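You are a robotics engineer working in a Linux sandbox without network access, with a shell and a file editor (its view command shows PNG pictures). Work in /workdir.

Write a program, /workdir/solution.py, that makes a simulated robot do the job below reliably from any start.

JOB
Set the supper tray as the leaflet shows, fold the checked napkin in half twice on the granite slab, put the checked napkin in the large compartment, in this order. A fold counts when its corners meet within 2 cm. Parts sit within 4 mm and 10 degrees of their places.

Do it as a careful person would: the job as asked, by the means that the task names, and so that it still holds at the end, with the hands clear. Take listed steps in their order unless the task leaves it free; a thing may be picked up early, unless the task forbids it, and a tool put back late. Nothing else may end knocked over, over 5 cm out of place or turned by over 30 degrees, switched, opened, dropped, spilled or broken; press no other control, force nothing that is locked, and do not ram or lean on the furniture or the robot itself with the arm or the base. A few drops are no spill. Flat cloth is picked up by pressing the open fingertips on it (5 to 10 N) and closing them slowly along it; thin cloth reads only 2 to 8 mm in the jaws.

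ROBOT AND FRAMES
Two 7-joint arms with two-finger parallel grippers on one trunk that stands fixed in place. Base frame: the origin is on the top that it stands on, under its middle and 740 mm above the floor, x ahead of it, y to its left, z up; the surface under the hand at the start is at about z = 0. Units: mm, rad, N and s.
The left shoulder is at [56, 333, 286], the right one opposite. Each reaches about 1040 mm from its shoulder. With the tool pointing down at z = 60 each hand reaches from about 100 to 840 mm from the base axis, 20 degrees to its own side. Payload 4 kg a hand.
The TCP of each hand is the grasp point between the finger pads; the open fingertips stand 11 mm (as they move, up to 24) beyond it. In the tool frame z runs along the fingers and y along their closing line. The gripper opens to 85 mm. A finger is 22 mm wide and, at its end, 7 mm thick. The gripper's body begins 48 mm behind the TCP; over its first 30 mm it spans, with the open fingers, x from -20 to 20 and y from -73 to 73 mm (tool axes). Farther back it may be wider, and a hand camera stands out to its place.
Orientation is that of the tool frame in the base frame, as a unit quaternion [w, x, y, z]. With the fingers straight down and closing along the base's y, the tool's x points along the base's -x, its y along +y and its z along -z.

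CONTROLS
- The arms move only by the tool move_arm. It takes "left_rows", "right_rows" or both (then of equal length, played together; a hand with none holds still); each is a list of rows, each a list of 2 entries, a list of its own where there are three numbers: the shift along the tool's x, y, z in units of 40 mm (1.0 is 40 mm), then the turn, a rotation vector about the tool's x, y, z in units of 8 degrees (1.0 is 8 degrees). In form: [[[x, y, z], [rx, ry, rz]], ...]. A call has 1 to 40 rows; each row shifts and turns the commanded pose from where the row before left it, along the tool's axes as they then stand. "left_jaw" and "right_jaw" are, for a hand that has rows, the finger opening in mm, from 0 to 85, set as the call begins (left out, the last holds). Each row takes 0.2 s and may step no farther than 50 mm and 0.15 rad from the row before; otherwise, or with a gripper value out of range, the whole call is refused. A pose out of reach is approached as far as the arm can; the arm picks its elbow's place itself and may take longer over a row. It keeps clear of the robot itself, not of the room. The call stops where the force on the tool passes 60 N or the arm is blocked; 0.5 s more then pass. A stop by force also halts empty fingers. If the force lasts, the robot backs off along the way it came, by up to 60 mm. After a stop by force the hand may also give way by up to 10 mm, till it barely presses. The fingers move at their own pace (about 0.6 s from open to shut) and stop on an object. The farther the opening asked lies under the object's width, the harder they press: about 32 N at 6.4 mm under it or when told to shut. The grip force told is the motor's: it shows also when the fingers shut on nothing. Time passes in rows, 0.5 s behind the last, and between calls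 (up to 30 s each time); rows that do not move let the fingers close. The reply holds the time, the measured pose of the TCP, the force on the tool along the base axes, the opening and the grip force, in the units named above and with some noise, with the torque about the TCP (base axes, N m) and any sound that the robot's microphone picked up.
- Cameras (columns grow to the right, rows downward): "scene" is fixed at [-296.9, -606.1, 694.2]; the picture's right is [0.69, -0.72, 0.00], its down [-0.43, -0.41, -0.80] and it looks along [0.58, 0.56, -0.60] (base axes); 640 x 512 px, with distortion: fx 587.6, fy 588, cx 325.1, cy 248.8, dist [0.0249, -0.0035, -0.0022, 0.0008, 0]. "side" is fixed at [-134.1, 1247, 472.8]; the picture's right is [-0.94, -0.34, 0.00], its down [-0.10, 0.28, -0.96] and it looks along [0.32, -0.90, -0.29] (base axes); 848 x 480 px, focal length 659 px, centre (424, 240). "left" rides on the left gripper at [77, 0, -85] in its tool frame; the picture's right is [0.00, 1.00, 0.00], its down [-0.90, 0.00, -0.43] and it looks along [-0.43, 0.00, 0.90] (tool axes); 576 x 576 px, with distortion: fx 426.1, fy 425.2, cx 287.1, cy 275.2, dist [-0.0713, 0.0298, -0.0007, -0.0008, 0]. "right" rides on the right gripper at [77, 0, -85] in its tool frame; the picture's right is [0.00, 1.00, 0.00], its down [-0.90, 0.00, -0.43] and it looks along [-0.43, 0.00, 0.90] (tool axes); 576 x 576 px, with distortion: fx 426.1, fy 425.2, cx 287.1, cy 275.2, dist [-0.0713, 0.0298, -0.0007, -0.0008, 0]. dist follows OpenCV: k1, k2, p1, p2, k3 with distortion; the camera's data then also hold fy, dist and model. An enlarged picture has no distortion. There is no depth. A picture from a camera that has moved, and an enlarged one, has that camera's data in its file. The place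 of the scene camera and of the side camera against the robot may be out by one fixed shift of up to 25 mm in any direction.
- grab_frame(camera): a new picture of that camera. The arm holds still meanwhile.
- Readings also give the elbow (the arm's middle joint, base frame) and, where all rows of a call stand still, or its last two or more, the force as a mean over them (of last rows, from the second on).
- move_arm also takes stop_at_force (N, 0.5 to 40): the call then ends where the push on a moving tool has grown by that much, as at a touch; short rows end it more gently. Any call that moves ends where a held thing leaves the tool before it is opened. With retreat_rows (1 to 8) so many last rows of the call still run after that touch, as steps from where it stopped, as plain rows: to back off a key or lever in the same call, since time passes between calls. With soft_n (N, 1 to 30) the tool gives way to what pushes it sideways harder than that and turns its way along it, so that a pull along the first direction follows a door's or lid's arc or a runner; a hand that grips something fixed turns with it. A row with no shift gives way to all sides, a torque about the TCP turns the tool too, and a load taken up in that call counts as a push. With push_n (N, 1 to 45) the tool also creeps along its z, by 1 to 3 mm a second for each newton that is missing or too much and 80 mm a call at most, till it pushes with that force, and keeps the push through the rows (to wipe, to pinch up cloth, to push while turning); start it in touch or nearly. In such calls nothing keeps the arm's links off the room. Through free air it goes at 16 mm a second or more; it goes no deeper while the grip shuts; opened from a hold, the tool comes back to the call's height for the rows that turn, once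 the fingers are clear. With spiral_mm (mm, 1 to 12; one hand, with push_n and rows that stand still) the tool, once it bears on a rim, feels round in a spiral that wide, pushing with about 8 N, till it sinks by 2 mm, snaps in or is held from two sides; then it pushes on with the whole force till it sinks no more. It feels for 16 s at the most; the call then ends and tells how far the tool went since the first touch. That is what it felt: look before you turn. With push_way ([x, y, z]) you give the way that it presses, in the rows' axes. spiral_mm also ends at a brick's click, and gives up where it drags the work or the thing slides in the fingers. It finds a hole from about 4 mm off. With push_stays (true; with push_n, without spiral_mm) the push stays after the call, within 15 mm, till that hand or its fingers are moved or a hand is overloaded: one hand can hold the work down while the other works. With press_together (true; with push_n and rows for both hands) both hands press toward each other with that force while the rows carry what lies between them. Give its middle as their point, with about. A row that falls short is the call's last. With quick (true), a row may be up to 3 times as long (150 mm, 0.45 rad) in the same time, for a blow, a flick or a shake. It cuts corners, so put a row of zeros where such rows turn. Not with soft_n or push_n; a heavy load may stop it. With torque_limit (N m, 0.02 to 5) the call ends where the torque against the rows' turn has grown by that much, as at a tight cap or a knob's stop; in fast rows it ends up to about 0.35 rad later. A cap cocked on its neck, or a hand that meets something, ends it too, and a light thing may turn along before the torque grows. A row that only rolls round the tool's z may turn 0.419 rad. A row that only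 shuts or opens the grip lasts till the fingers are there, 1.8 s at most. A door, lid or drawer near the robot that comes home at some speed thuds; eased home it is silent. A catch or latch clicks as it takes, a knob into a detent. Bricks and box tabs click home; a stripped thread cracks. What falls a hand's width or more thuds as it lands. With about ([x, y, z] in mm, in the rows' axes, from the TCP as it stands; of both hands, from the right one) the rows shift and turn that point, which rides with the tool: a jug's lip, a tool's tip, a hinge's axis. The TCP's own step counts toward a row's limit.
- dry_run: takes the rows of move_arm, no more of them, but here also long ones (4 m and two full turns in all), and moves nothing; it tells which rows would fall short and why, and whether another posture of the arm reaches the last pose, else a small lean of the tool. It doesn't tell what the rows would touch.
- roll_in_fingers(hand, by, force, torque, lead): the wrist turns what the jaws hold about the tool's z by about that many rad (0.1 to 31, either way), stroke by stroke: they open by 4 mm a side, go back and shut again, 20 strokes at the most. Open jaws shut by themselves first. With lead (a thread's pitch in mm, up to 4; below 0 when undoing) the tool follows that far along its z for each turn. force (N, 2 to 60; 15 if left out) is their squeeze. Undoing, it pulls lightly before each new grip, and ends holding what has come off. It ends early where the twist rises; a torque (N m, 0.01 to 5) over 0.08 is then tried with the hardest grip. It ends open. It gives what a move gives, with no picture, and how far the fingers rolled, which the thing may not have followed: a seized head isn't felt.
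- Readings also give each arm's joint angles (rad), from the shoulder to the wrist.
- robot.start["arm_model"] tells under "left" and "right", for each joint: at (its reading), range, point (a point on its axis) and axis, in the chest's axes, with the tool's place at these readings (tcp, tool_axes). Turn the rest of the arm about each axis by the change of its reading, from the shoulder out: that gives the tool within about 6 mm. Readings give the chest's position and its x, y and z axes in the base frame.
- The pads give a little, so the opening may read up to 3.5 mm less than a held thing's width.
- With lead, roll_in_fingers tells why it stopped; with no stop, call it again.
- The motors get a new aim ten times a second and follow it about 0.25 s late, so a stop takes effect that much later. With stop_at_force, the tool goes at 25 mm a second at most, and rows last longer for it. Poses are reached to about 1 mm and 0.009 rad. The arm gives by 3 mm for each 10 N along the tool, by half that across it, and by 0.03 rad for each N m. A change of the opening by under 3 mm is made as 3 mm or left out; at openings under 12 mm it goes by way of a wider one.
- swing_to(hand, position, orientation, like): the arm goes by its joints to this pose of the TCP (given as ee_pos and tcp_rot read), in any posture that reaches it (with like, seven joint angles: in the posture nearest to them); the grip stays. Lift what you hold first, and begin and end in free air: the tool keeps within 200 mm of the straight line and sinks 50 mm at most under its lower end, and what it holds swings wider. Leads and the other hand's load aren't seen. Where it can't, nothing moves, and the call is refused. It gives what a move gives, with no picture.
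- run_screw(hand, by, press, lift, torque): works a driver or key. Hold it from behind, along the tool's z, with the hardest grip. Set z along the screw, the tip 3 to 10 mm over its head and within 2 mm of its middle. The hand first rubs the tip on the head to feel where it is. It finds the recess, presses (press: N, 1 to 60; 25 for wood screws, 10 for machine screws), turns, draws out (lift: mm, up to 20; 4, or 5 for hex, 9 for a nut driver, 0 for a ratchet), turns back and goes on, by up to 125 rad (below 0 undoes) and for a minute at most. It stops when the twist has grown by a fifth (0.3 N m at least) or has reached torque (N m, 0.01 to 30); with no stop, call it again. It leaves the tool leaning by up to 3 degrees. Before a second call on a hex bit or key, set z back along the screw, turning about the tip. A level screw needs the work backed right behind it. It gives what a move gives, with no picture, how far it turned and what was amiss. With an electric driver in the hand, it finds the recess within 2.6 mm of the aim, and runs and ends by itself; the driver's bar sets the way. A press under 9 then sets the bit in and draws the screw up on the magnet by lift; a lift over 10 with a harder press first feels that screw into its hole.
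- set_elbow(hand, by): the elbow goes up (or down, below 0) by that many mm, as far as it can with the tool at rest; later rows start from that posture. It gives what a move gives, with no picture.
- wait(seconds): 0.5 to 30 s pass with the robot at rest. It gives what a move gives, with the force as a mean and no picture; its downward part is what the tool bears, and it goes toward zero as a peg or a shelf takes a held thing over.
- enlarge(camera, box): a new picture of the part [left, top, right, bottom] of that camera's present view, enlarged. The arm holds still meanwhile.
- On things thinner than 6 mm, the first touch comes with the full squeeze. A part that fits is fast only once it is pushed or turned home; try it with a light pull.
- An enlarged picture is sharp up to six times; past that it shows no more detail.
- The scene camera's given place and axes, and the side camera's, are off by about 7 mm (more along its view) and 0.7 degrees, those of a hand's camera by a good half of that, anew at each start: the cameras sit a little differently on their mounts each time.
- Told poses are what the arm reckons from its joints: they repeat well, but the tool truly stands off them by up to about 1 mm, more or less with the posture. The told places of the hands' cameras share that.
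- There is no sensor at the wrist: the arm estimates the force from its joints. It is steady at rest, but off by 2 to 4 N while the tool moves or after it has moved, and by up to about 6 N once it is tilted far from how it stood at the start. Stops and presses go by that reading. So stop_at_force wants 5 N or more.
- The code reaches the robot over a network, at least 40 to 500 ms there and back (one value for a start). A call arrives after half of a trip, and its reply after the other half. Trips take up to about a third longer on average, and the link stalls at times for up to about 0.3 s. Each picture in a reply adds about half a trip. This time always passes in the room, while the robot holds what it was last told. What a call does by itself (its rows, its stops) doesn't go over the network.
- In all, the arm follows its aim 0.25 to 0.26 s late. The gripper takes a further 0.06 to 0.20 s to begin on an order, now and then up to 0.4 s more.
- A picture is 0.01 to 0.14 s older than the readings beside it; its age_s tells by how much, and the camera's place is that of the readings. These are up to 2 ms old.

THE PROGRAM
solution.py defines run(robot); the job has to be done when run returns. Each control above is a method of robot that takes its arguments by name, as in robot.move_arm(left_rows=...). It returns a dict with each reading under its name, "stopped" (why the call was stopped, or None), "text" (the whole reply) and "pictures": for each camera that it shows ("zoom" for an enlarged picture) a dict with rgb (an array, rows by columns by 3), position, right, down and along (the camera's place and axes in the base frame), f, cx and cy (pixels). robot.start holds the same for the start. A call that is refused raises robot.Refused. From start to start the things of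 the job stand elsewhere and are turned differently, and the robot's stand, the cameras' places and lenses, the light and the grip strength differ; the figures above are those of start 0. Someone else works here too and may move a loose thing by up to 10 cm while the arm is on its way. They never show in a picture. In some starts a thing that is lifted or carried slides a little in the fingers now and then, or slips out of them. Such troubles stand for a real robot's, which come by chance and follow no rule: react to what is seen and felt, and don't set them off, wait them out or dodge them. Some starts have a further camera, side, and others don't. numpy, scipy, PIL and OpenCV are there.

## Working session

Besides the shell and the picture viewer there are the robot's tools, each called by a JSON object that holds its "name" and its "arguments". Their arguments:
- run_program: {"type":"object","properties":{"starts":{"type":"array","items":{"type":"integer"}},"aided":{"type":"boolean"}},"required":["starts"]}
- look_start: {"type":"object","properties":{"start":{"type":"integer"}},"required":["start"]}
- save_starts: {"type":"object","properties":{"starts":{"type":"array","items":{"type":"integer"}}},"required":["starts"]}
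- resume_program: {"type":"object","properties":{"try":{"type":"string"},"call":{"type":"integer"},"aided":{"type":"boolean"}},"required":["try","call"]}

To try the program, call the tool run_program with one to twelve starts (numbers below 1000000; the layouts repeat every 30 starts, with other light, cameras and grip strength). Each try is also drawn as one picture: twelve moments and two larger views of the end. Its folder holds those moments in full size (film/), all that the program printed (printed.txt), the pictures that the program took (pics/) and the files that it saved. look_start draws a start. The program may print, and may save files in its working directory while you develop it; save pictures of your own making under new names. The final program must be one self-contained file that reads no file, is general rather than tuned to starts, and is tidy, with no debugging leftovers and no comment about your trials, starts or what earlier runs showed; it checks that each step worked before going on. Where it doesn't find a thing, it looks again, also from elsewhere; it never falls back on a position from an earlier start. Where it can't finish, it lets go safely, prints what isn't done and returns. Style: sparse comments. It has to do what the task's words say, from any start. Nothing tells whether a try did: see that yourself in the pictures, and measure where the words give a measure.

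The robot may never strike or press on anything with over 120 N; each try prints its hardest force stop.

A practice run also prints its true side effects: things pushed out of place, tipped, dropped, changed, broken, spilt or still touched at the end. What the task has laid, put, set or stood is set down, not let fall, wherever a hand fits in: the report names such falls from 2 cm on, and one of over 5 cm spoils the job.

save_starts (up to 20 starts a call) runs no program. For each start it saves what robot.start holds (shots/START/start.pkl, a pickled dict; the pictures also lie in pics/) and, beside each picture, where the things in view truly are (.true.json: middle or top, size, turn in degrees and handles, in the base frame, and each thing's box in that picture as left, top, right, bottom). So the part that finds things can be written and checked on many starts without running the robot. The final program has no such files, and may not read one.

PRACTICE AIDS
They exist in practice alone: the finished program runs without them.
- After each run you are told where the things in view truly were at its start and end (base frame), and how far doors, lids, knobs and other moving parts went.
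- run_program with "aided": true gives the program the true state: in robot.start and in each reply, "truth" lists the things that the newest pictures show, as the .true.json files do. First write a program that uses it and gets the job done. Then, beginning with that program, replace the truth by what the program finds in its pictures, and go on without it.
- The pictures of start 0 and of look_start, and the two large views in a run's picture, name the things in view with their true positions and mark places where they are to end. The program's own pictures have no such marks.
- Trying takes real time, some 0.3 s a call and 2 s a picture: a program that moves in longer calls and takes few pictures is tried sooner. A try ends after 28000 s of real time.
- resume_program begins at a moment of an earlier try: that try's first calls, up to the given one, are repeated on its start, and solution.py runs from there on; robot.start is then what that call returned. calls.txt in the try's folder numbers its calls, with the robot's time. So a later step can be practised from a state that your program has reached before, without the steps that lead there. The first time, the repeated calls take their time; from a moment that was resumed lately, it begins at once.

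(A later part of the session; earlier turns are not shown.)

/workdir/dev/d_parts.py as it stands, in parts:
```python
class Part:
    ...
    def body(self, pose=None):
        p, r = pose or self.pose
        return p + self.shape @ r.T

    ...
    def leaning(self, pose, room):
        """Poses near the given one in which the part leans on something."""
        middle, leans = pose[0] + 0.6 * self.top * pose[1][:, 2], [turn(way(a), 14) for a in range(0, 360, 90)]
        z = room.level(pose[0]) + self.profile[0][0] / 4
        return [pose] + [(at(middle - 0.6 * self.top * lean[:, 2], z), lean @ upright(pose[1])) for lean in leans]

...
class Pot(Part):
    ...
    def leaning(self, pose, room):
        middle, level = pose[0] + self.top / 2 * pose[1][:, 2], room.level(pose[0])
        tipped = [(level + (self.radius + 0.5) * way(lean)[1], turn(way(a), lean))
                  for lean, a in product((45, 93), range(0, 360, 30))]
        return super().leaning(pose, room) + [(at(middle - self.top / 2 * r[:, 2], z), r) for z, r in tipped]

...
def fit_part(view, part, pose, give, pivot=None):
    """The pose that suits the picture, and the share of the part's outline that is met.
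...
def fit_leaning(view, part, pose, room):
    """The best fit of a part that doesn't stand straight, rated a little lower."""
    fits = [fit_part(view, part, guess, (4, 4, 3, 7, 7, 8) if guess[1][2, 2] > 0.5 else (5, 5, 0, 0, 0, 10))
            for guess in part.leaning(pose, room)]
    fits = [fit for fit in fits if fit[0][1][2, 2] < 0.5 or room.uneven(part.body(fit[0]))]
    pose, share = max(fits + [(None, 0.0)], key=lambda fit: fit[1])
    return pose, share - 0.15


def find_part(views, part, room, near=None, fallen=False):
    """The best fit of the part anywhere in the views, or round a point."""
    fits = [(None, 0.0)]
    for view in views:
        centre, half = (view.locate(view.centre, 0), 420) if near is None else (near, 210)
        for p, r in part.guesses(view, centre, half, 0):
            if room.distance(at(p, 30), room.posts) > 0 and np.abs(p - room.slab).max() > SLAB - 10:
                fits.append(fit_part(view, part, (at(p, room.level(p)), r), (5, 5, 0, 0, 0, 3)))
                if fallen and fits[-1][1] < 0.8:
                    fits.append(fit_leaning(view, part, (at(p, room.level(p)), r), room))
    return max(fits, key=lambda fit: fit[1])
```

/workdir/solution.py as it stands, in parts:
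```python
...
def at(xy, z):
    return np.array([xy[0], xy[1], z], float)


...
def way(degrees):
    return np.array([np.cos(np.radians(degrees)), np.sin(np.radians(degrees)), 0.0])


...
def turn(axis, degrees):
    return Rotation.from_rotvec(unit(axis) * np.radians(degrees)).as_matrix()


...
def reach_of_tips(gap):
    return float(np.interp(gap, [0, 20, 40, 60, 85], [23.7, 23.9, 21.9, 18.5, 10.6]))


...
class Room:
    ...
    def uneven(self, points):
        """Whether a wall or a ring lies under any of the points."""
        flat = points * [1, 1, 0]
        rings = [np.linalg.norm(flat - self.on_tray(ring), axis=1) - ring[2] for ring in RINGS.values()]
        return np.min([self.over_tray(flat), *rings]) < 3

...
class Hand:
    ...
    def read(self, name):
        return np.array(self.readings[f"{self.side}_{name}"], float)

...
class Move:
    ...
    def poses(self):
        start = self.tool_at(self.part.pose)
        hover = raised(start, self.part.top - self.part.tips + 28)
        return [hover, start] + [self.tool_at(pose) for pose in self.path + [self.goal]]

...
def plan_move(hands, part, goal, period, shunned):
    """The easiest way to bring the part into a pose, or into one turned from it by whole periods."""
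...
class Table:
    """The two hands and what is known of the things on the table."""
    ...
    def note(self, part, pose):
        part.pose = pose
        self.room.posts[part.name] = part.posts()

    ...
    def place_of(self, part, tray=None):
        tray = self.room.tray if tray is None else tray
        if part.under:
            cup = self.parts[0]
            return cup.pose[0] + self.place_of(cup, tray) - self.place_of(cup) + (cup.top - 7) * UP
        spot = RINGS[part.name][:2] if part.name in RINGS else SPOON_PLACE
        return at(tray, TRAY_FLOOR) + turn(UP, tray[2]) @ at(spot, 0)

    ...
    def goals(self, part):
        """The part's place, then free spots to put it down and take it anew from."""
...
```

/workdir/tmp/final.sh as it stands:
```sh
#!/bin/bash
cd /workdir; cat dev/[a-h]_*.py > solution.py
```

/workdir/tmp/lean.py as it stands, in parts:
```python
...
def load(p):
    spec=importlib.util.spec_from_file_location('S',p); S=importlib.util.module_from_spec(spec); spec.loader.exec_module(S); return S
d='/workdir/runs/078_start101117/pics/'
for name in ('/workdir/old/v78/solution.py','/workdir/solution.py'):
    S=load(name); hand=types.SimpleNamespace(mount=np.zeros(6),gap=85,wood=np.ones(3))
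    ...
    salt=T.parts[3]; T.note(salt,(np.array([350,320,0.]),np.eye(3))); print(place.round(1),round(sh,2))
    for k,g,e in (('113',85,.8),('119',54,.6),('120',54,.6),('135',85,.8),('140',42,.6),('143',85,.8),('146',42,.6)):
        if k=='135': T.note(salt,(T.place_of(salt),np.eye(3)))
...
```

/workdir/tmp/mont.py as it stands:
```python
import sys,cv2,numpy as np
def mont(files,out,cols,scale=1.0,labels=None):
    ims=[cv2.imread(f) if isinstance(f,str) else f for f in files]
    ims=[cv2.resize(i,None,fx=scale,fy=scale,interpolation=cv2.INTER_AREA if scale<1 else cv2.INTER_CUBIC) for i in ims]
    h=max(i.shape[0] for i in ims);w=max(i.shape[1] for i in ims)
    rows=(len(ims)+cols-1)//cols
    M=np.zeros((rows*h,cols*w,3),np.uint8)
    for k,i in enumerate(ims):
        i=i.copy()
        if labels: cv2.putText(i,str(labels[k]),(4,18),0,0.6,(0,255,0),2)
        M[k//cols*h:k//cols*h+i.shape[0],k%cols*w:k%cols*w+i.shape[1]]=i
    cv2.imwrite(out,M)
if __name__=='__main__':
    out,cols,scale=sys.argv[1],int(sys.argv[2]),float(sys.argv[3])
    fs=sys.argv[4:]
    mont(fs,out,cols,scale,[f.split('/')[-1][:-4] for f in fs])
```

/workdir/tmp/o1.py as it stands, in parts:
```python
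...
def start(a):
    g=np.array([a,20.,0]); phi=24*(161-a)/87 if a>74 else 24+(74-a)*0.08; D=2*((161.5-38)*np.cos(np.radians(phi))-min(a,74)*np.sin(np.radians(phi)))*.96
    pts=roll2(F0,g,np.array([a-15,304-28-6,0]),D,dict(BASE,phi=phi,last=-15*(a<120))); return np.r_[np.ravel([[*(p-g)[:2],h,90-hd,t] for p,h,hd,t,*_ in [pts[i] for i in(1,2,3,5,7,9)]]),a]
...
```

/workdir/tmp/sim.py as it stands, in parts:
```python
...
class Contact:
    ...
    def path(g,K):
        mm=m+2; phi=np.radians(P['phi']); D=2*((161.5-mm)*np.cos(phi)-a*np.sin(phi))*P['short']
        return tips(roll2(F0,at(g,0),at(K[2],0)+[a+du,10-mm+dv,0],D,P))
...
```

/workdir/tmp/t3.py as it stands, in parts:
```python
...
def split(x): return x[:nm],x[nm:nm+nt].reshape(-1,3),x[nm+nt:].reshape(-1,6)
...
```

```bash
cd /workdir && python - <<'E'
p='dev/d_parts.py'
s=open(p).read()
def rep(a,b,n=1):
    global s
    assert s.count(a)==n,a
    s=s.replace(a,b)
rep('''        middle, level = pose[0] + self.top / 2 * pose[1][:, 2], room.level(pose[0])
        tipped = [(level + (self.radius + 0.5) * way(lean)[1], turn(way(a), lean))
                  for lean, a in product((45, 93), range(0, 360, 30))]
''','''        """It may also lean far over, lie flat, or lie with its foot propped up."""
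        middle, level = pose[0] + self.top / 2 * pose[1][:, 2], room.level(pose[0])
        tipped = [(level + z, turn(way(a), lean))
                  for (lean, z), a in product(((45, 12), (93, 16.9), (107, 28)), range(0, 360, 30))]
''')
rep('''    fits = [fit_part(view, part, guess, (4, 4, 3, 7, 7, 8) if guess[1][2, 2] > 0.5 else (5, 5, 0, 0, 0, 10))
            for guess in part.leaning(pose, room)]
    fits = [fit for fit in fits if fit[0][1][2, 2] < 0.5 or room.uneven(part.body(fit[0]))]
    pose, share = max(fits + [(None, 0.0)], key=lambda fit: fit[1])
''','''    fits = [(None, 0.0)]
    for guess in part.leaning(pose, room):
        flat = abs(guess[1][2, 2]) < 0.1
        fit = fit_part(view, part, guess, (5, 5, 0, 0, 0, 10) if flat else (4, 4, 3, 7, 7, 8))
        if flat or room.uneven(part.body(fit[0])):
            fits.append(fit)
    pose, share = max(fits, key=lambda fit: fit[1])
''')
open(p,'w').write(s)
E
bash tmp/final.sh; sed -i "s#for name in ('/workdir/old/v78/solution.py','/workdir/solution.py')#for name in ('/workdir/solution.py',)#; s/('146',42,.6))/('146',42,.6),('152',85,.8),('155',42,.6),('164',85,.8),('175',85,.8),('199',85,.8))/" tmp/lean.py; python tmp/lean.py; cat tmp/chk.sh; ls tmp/*.py dev/; for d in runs/0[3-7]*; do grep -l "lies\|slip" $d/log.txt 2>/dev/null; done | head -40
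```

```text
[357.7 198.   -0. ] 0.44
113 True foot [332. 362.  11.] mid [338. 343.  28.] lean 49 toward -72 share 1.00 2.6s
119 True foot [336. 356.  11.] mid [342. 337.  28.] lean 49 toward -71 share 1.00 0.1s
120 True foot [336. 356.  11.] mid [342. 337.  28.] lean 49 toward -71 share 1.00 0.1s
135 True foot [453. 165.  37.] mid [449. 140.  26.] lean 112 toward -98 share 0.99 5.3s
140 True foot [452. 166.  37.] mid [448. 141.  26.] lean 112 toward -99 share 0.80 0.1s
143 True foot [453. 165.  37.] mid [449. 140.  26.] lean 112 toward -99 share 0.96 0.1s
146 True foot [452. 172.  37.] mid [448. 147.  26.] lean 112 toward -99 share 0.84 0.1s
152 True foot [450. 173.  37.] mid [446. 149.  26.] lean 112 toward -99 share 0.95 0.1s
155 True foot [452. 167.  37.] mid [448. 142.  26.] lean 112 toward -99 share 0.83 0.1s
164 True foot [452. 165.  37.] mid [449. 140.  26.] lean 112 toward -97 share 0.94 0.1s
175 True foot [452. 165.  37.] mid [449. 140.  26.] lean 112 toward -97 share 0.97 0.1s
199 True foot [450. 174.  37.] mid [447. 149.  26.] lean 112 toward -96 share 0.97 0.1s
#!/bin/bash
cd /workdir; for s in "$@"; do ( python tmp/mock.py $s >/dev/null 2>tmp/err_$s.txt; echo "$s $(grep -h -E 'LOC (trouble|facing)' tmp/mk_start$s/log.txt | cut -c5- | sed "s,\[.*t11,,;s,t11,," | tr '\n' ' ') $(tail -1 tmp/err_$s.txt)"; rm -rf tmp/mk_start$s tmp/err_$s.txt ) & while [ $(jobs -r | wc -l) -ge 2 ]; do sleep 0.2; done; done; wait
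tmp/allplans.py
tmp/an19.py
tmp/b_new.py
tmp/c_base.py
tmp/cal.py
tmp/cal2.py
tmp/cal_an.py
tmp/crop.py
tmp/ev76.py
tmp/fast.py
tmp/flips.py
tmp/fp.py
tmp/g_napkin_old.py
tmp/g_napkin_v2.py
tmp/g_napkin_v3.py
tmp/g_napkin_v4.py
tmp/jit.py
tmp/lean.py
tmp/mc.py
tmp/mc2.py
tmp/mc3.py
tmp/mock.py
tmp/mont.py
tmp/mv.py
tmp/o1.py
tmp/o2.py
tmp/off.py
tmp/opt.py
tmp/pm.py
tmp/pn.py
tmp/pq.py
tmp/pr.py
tmp/reach.py
tmp/reach2.py
tmp/reach3.py
tmp/rect.py
tmp/rect2.py
tmp/ref2.py
tmp/rp.py
tmp/rp2.py
tmp/runm.py
tmp/s1.py
tmp/s2.py
tmp/s3.py
tmp/s4.py
tmp/s5.py
tmp/sim.py
tmp/sl.py
tmp/sol_cur.py
tmp/t.py
tmp/t1.py
tmp/t10.py
tmp/t11.py
tmp/t12.py
tmp/t13.py
tmp/t14.py
tmp/t15.py
tmp/t16.py
tmp/t17.py
tmp/t18.py
tmp/t19.py
tmp/t2.py
tmp/t20.py
tmp/t21.py
tmp/t22.py
tmp/t23.py
tmp/t24.py
tmp/t25.py
tmp/t26.py
tmp/t27.py
tmp/t28.py
tmp/t29.py
tmp/t3.py
tmp/t30.py
tmp/t31.py
tmp/t32.py
tmp/t33.py
tmp/t4.py
tmp/t5.py
tmp/t6.py
tmp/t7.py
tmp/t8.py
tmp/t9.py
tmp/tab.py
tmp/tagm.py
tmp/tr.py
tmp/u1.py
tmp/u2.py
tmp/u3.py
tmp/u4.py
tmp/u5.py
tmp/v1.py
tmp/v10.py
tmp/v11.py
tmp/v12.py
tmp/v13.py
tmp/v2.py
tmp/v3.py
tmp/v4.py
tmp/v5.py
tmp/v6.py
tmp/v7.py
tmp/v8.py
tmp/v9.py
tmp/vl.py
tmp/vl2.py

dev/:
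a_motion.py
b_view.py
c_cloth.py
d_parts.py
e_setting.py
f_table.py
g_napkin.py
h_run.py
kin_test.py
v1.py
w0.py
w1.py
w10.py
w11.py
w2.py
w3.py
w4.py
w5.py
w6.py
w7.py
w8.py
w9.py
wq.py
x1.py
x10.py
x11.py
x12.py
x13.py
x14.py
x15.py
x16.py
x17.py
x18.py
x19.py
x2.py
x20.py
x21.py
x22.py
x3.py
x4.py
x5.py
x6.py
x7.py
x8.py
x9.py
xl.py
xlib.py
xm.py
xn.py
xp.py
y0.py
y1.py
y2.py
y3.py
y4.py
y5.py
y6.py
yq.py
z0.py
z1.py
z2.py
z3.py
z4.py
z5.py
z6.py
runs/061_start14769/log.txt
runs/061_start14802/log.txt
runs/061_start14843/log.txt
runs/061_start14865/log.txt
runs/061_start14890/log.txt
runs/061_start14930/log.txt
runs/061_start14947/log.txt
runs/061_start14984/log.txt
runs/061_start15022/log.txt
runs/061_start15048/log.txt
runs/061_start15086/log.txt
runs/061_start15107/log.txt
```

```bash
cd /workdir && sed -i 's/(107, 28))/(110, 29))/' dev/d_parts.py && bash tmp/final.sh && ls shots | head -40 | tr '\n' ' '; cat > tmp/lean2.py <<'E'
import sys,glob,pickle,numpy as np,importlib.util,types,time
spec=importlib.util.spec_from_file_location('S','/workdir/solution.py'); S=importlib.util.module_from_spec(spec); spec.loader.exec_module(S)
f=[p for p in glob.glob('/workdir/shots/*/start.pkl') if int(p.split('/')[-2])%30 in (17,2,8,10,24)][0]
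T=S.Table(types.SimpleNamespace(start=pickle.load(open(f,'rb')))); room=T.room; room.tray=np.array([357,201,-1.]); room.slab=np.array([371,-169,8.]); room.leaflets=[(S.at((550,247),0),-1.),(S.at((550,1021),0),-1.)]
for p in T.parts[:3]: T.note(p,(T.place_of(p),np.eye(3))); p.placed=True
salt=T.parts[3]; salt.period=120; T.note(T.parts[4],(S.at((457,512),0),np.eye(3)))
for foot,lean,to in (((336,356,11),49,-71),((452,166,37),112,-99)):
    T.note(salt,(np.array(foot,float),S.turn(S.way(to+90),lean))); t=time.time()
    m=next(filter(None,(S.plan_move(T.hands,salt,*g,[]) for g in T.goals(salt))),None)
    if not m: print('none'); continue
    P=m.poses(); print(m.hand.side,'grasp',P[1][0].round(),P[1][1][:,2].round(2),'goal',m.goal[0].round(),m.goal[1][:,2].round(2),'tool',P[-1][1][:,2].round(2),'tip z %.0f'%(P[1][0]+S.reach_of_tips(31)*P[1][1][:,2])[2],'path',[p[0].round().tolist() for p in m.path[:3]],'%.1fs'%(time.time()-t))
E
python tmp/lean2.py; python tmp/lean.py | head -6; grep -n "^RINGS\|^TRAY\|^WALLS" -A1 solution.py
```

```text
0 1 10 11 12 13 14 15 16 17 18 19 2 20 21 22 23 24 25 26 27 28 29 3 30 31 32 33 34 35 36 37 38 39 4 5 6 7 8 9 left grasp [345. 329.  40.] [-0.14  0.55 -0.83] goal [442. 142.   6.] [0. 0. 1.] tool [ 0.13 -0.23 -0.97] tip z 21 path [[336.0, 356.0, 34.0], [335.0, 339.0, 34.0], [334.0, 321.0, 34.0]] 12.6s
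left grasp [446. 127.  31.] [ 0.14  0.89 -0.44] goal [302. 233.   6.] [0. 0. 1.] tool [-0.12 -0.73 -0.67] tip z 21 path [[452.0, 166.0, 92.0], [435.0, 173.0, 92.0], [419.0, 181.0, 120.0]] 0.4s
[357.7 198.   -0. ] 0.44
113 True foot [332. 362.  11.] mid [338. 343.  28.] lean 49 toward -72 share 1.00 2.6s
119 True foot [336. 356.  11.] mid [342. 337.  28.] lean 49 toward -71 share 1.00 0.1s
120 True foot [336. 356.  11.] mid [342. 337.  28.] lean 49 toward -71 share 1.00 0.1s
135 True foot [453. 165.  37.] mid [449. 140.  27.] lean 113 toward -99 share 0.98 5.3s
140 True foot [452. 165.  37.] mid [448. 141.  27.] lean 113 toward -99 share 0.76 0.1s
20:TRAY = (165.0, 140.0, 18.0)
21:TRAY_FLOOR, TRAY_WALL, RING_TOP = 6.0, 6.0, 16.2
22:RINGS = {"cup": (105.0, 88.0, 36.4), "dish": (105.0, 5.0, 27.0),
23-         "salt": (86.0, -58.0, 22.5), "pepper": (128.0, -105.0, 22.5)}
24:WALLS = [(162, 0, 3, 140), (-162, 0, 3, 140), (0, 137, 165, 3), (0, -137, 165, 3),
25-         (48.5, 0, 2.5, 140), (-58, -76.5, 106, 2.5)]  # middles and half sizes
```

```bash
cd /workdir/tmp && python rect.py 078 6,5,4,3,2,1 101116 101112 101114
```

```text
(no output)
```

View /workdir/tmp/m1.png

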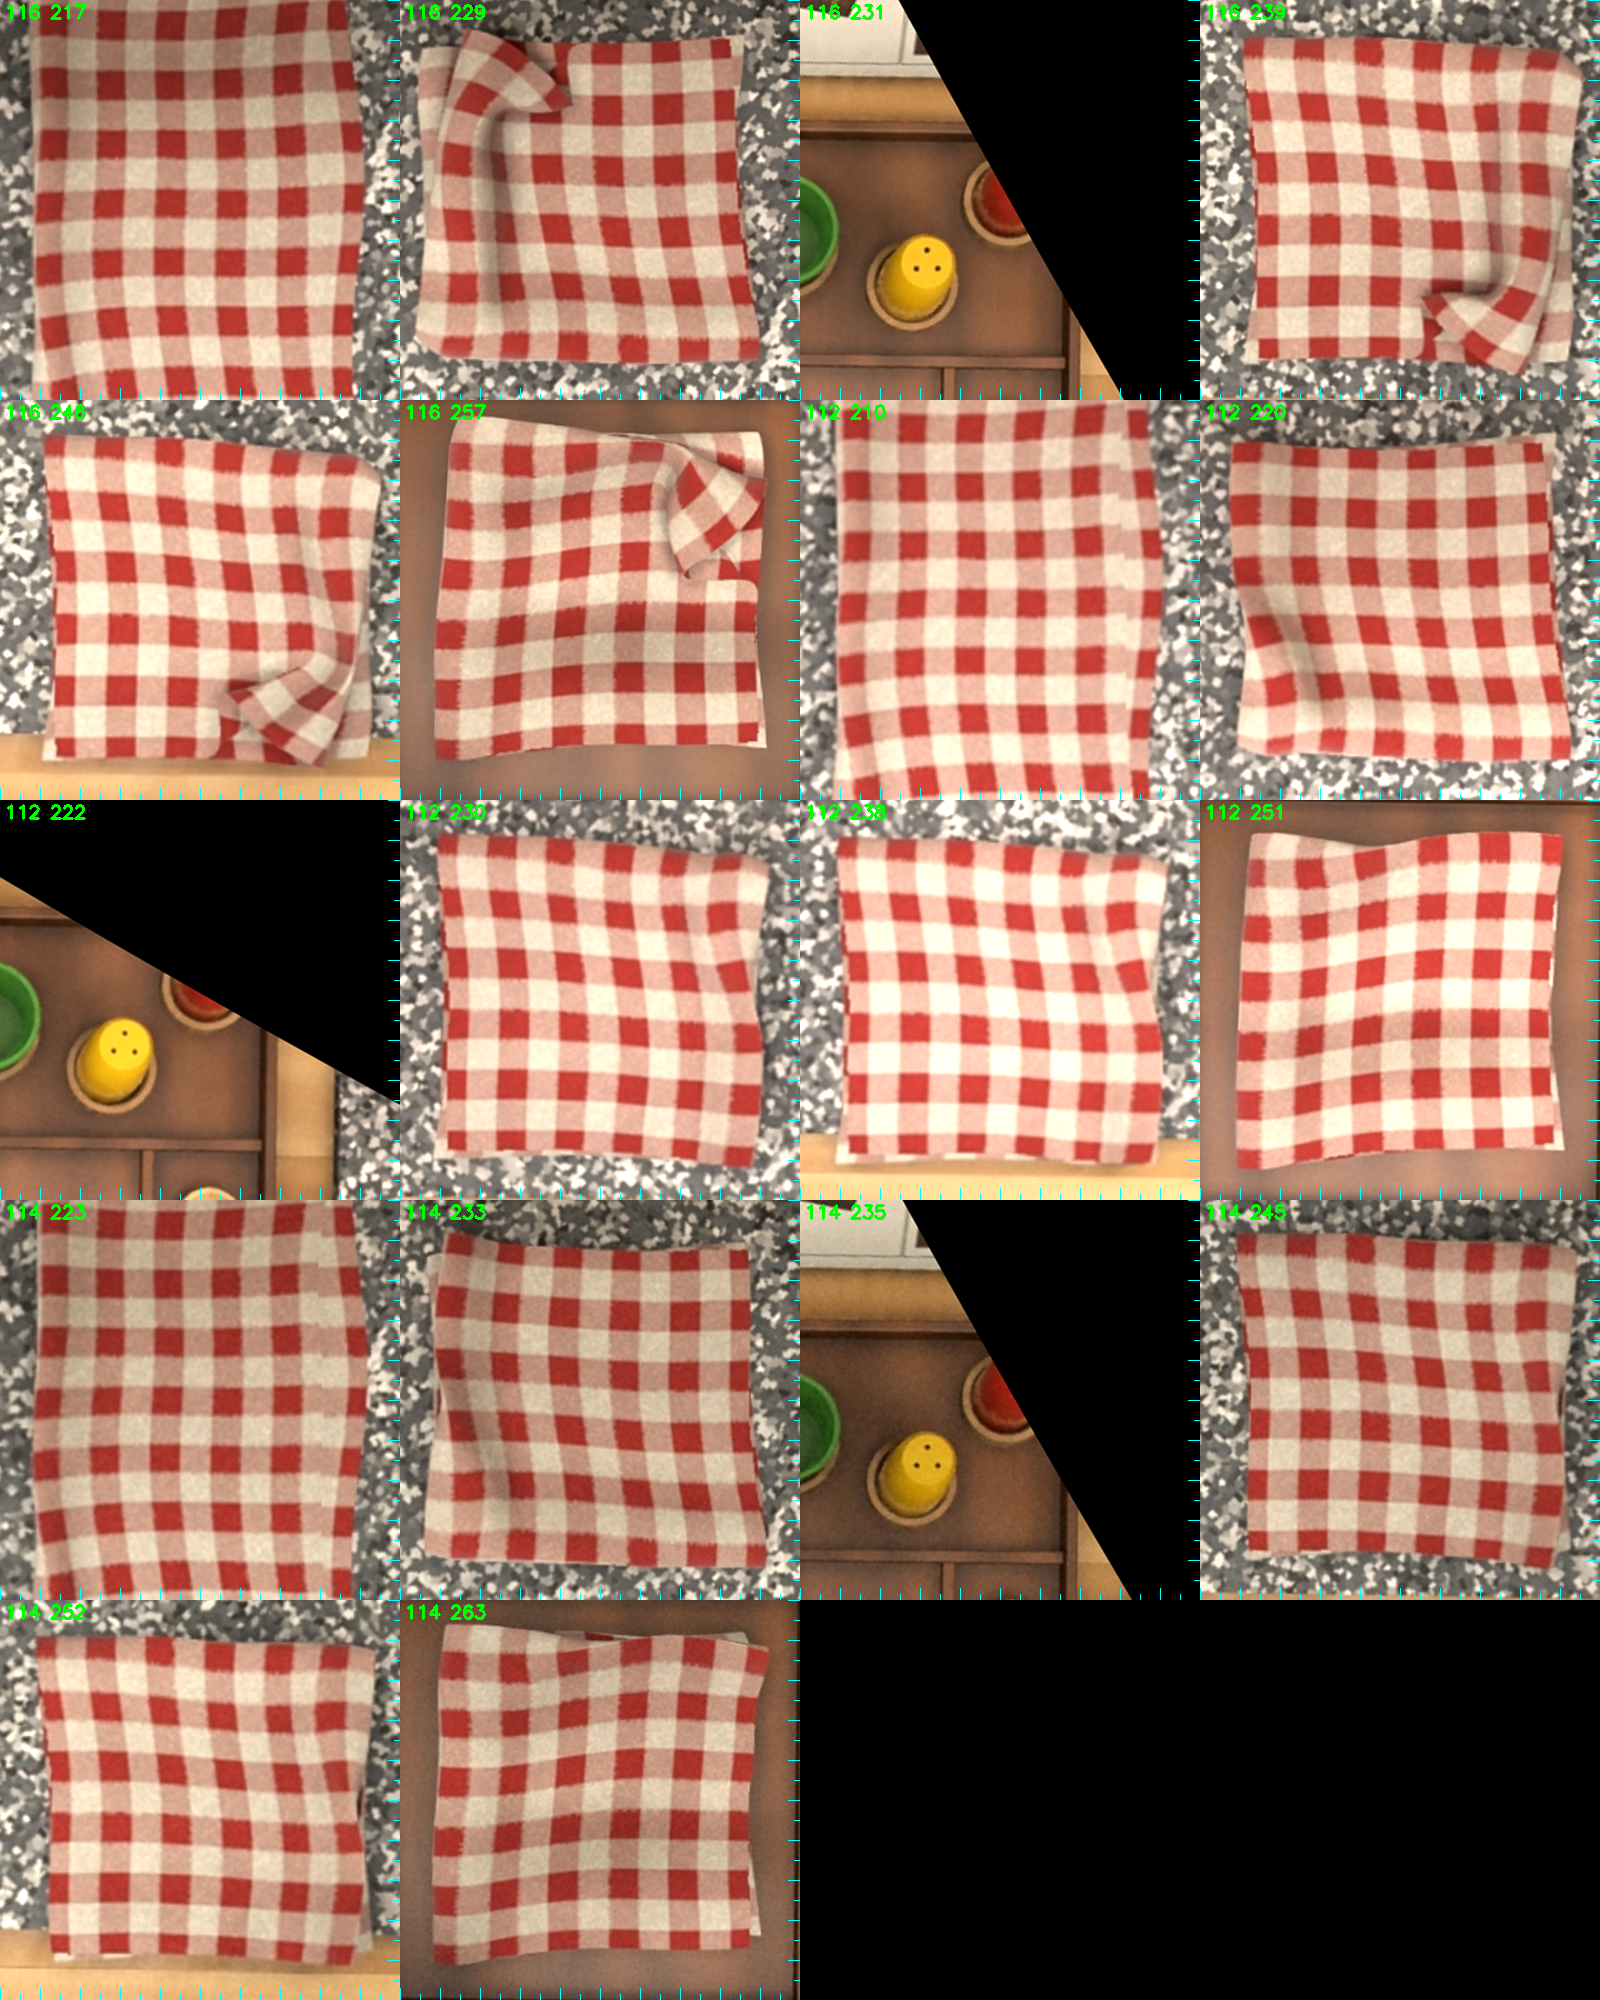

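```bash
cd /workdir && bash tmp/final.sh; python -m py_compile solution.py && echo ok; awk 'length>120{print FILENAME": "FNR}' solution.py; wc -l solution.py; mkdir -p old/v79 && cp dev/[a-h]_*.py solution.py old/v79/; python -m pyflakes solution.py 2>/dev/null; diff old/v78/d_parts.py dev/d_parts.py
```

```text
ok
1685 solution.py
91,93c91,95
<         middle, z = pose[0] + self.top / 2 * pose[1][:, 2], room.level(pose[0]) + self.radius + 0.5
<         lying = [turn(way(a), 93) for a in range(0, 360, 30)]
<         return super().leaning(pose, room) + [(at(middle - self.top / 2 * r[:, 2], z), r) for r in lying]
---
>         """It may also lean far over, lie flat, or lie with its foot propped up."""
>         middle, level = pose[0] + self.top / 2 * pose[1][:, 2], room.level(pose[0])
>         tipped = [(level + z, turn(way(a), lean))
>                   for (lean, z), a in product(((45, 12), (93, 16.9), (110, 29)), range(0, 360, 30))]
>         return super().leaning(pose, room) + [(at(middle - self.top / 2 * r[:, 2], z), r) for z, r in tipped]
222,225c224,230
<     fits = [fit_part(view, part, guess, (4, 4, 3, 7, 7, 8) if guess[1][2, 2] > 0.5 else (5, 5, 0, 0, 0, 10))
<             for guess in part.leaning(pose, room)]
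<     fits = [fit for fit in fits if fit[0][1][2, 2] < 0.5 or room.uneven(part.body(fit[0]))]
<     pose, share = max(fits + [(None, 0.0)], key=lambda fit: fit[1])
---
>     fits = [(None, 0.0)]
>     for guess in part.leaning(pose, room):
>         flat = abs(guess[1][2, 2]) < 0.1
>         fit = fit_part(view, part, guess, (5, 5, 0, 0, 0, 10) if flat else (4, 4, 3, 7, 7, 8))
>         if flat or room.uneven(part.body(fit[0])):
>             fits.append(fit)
>     pose, share = max(fits, key=lambda fit: fit[1])
```

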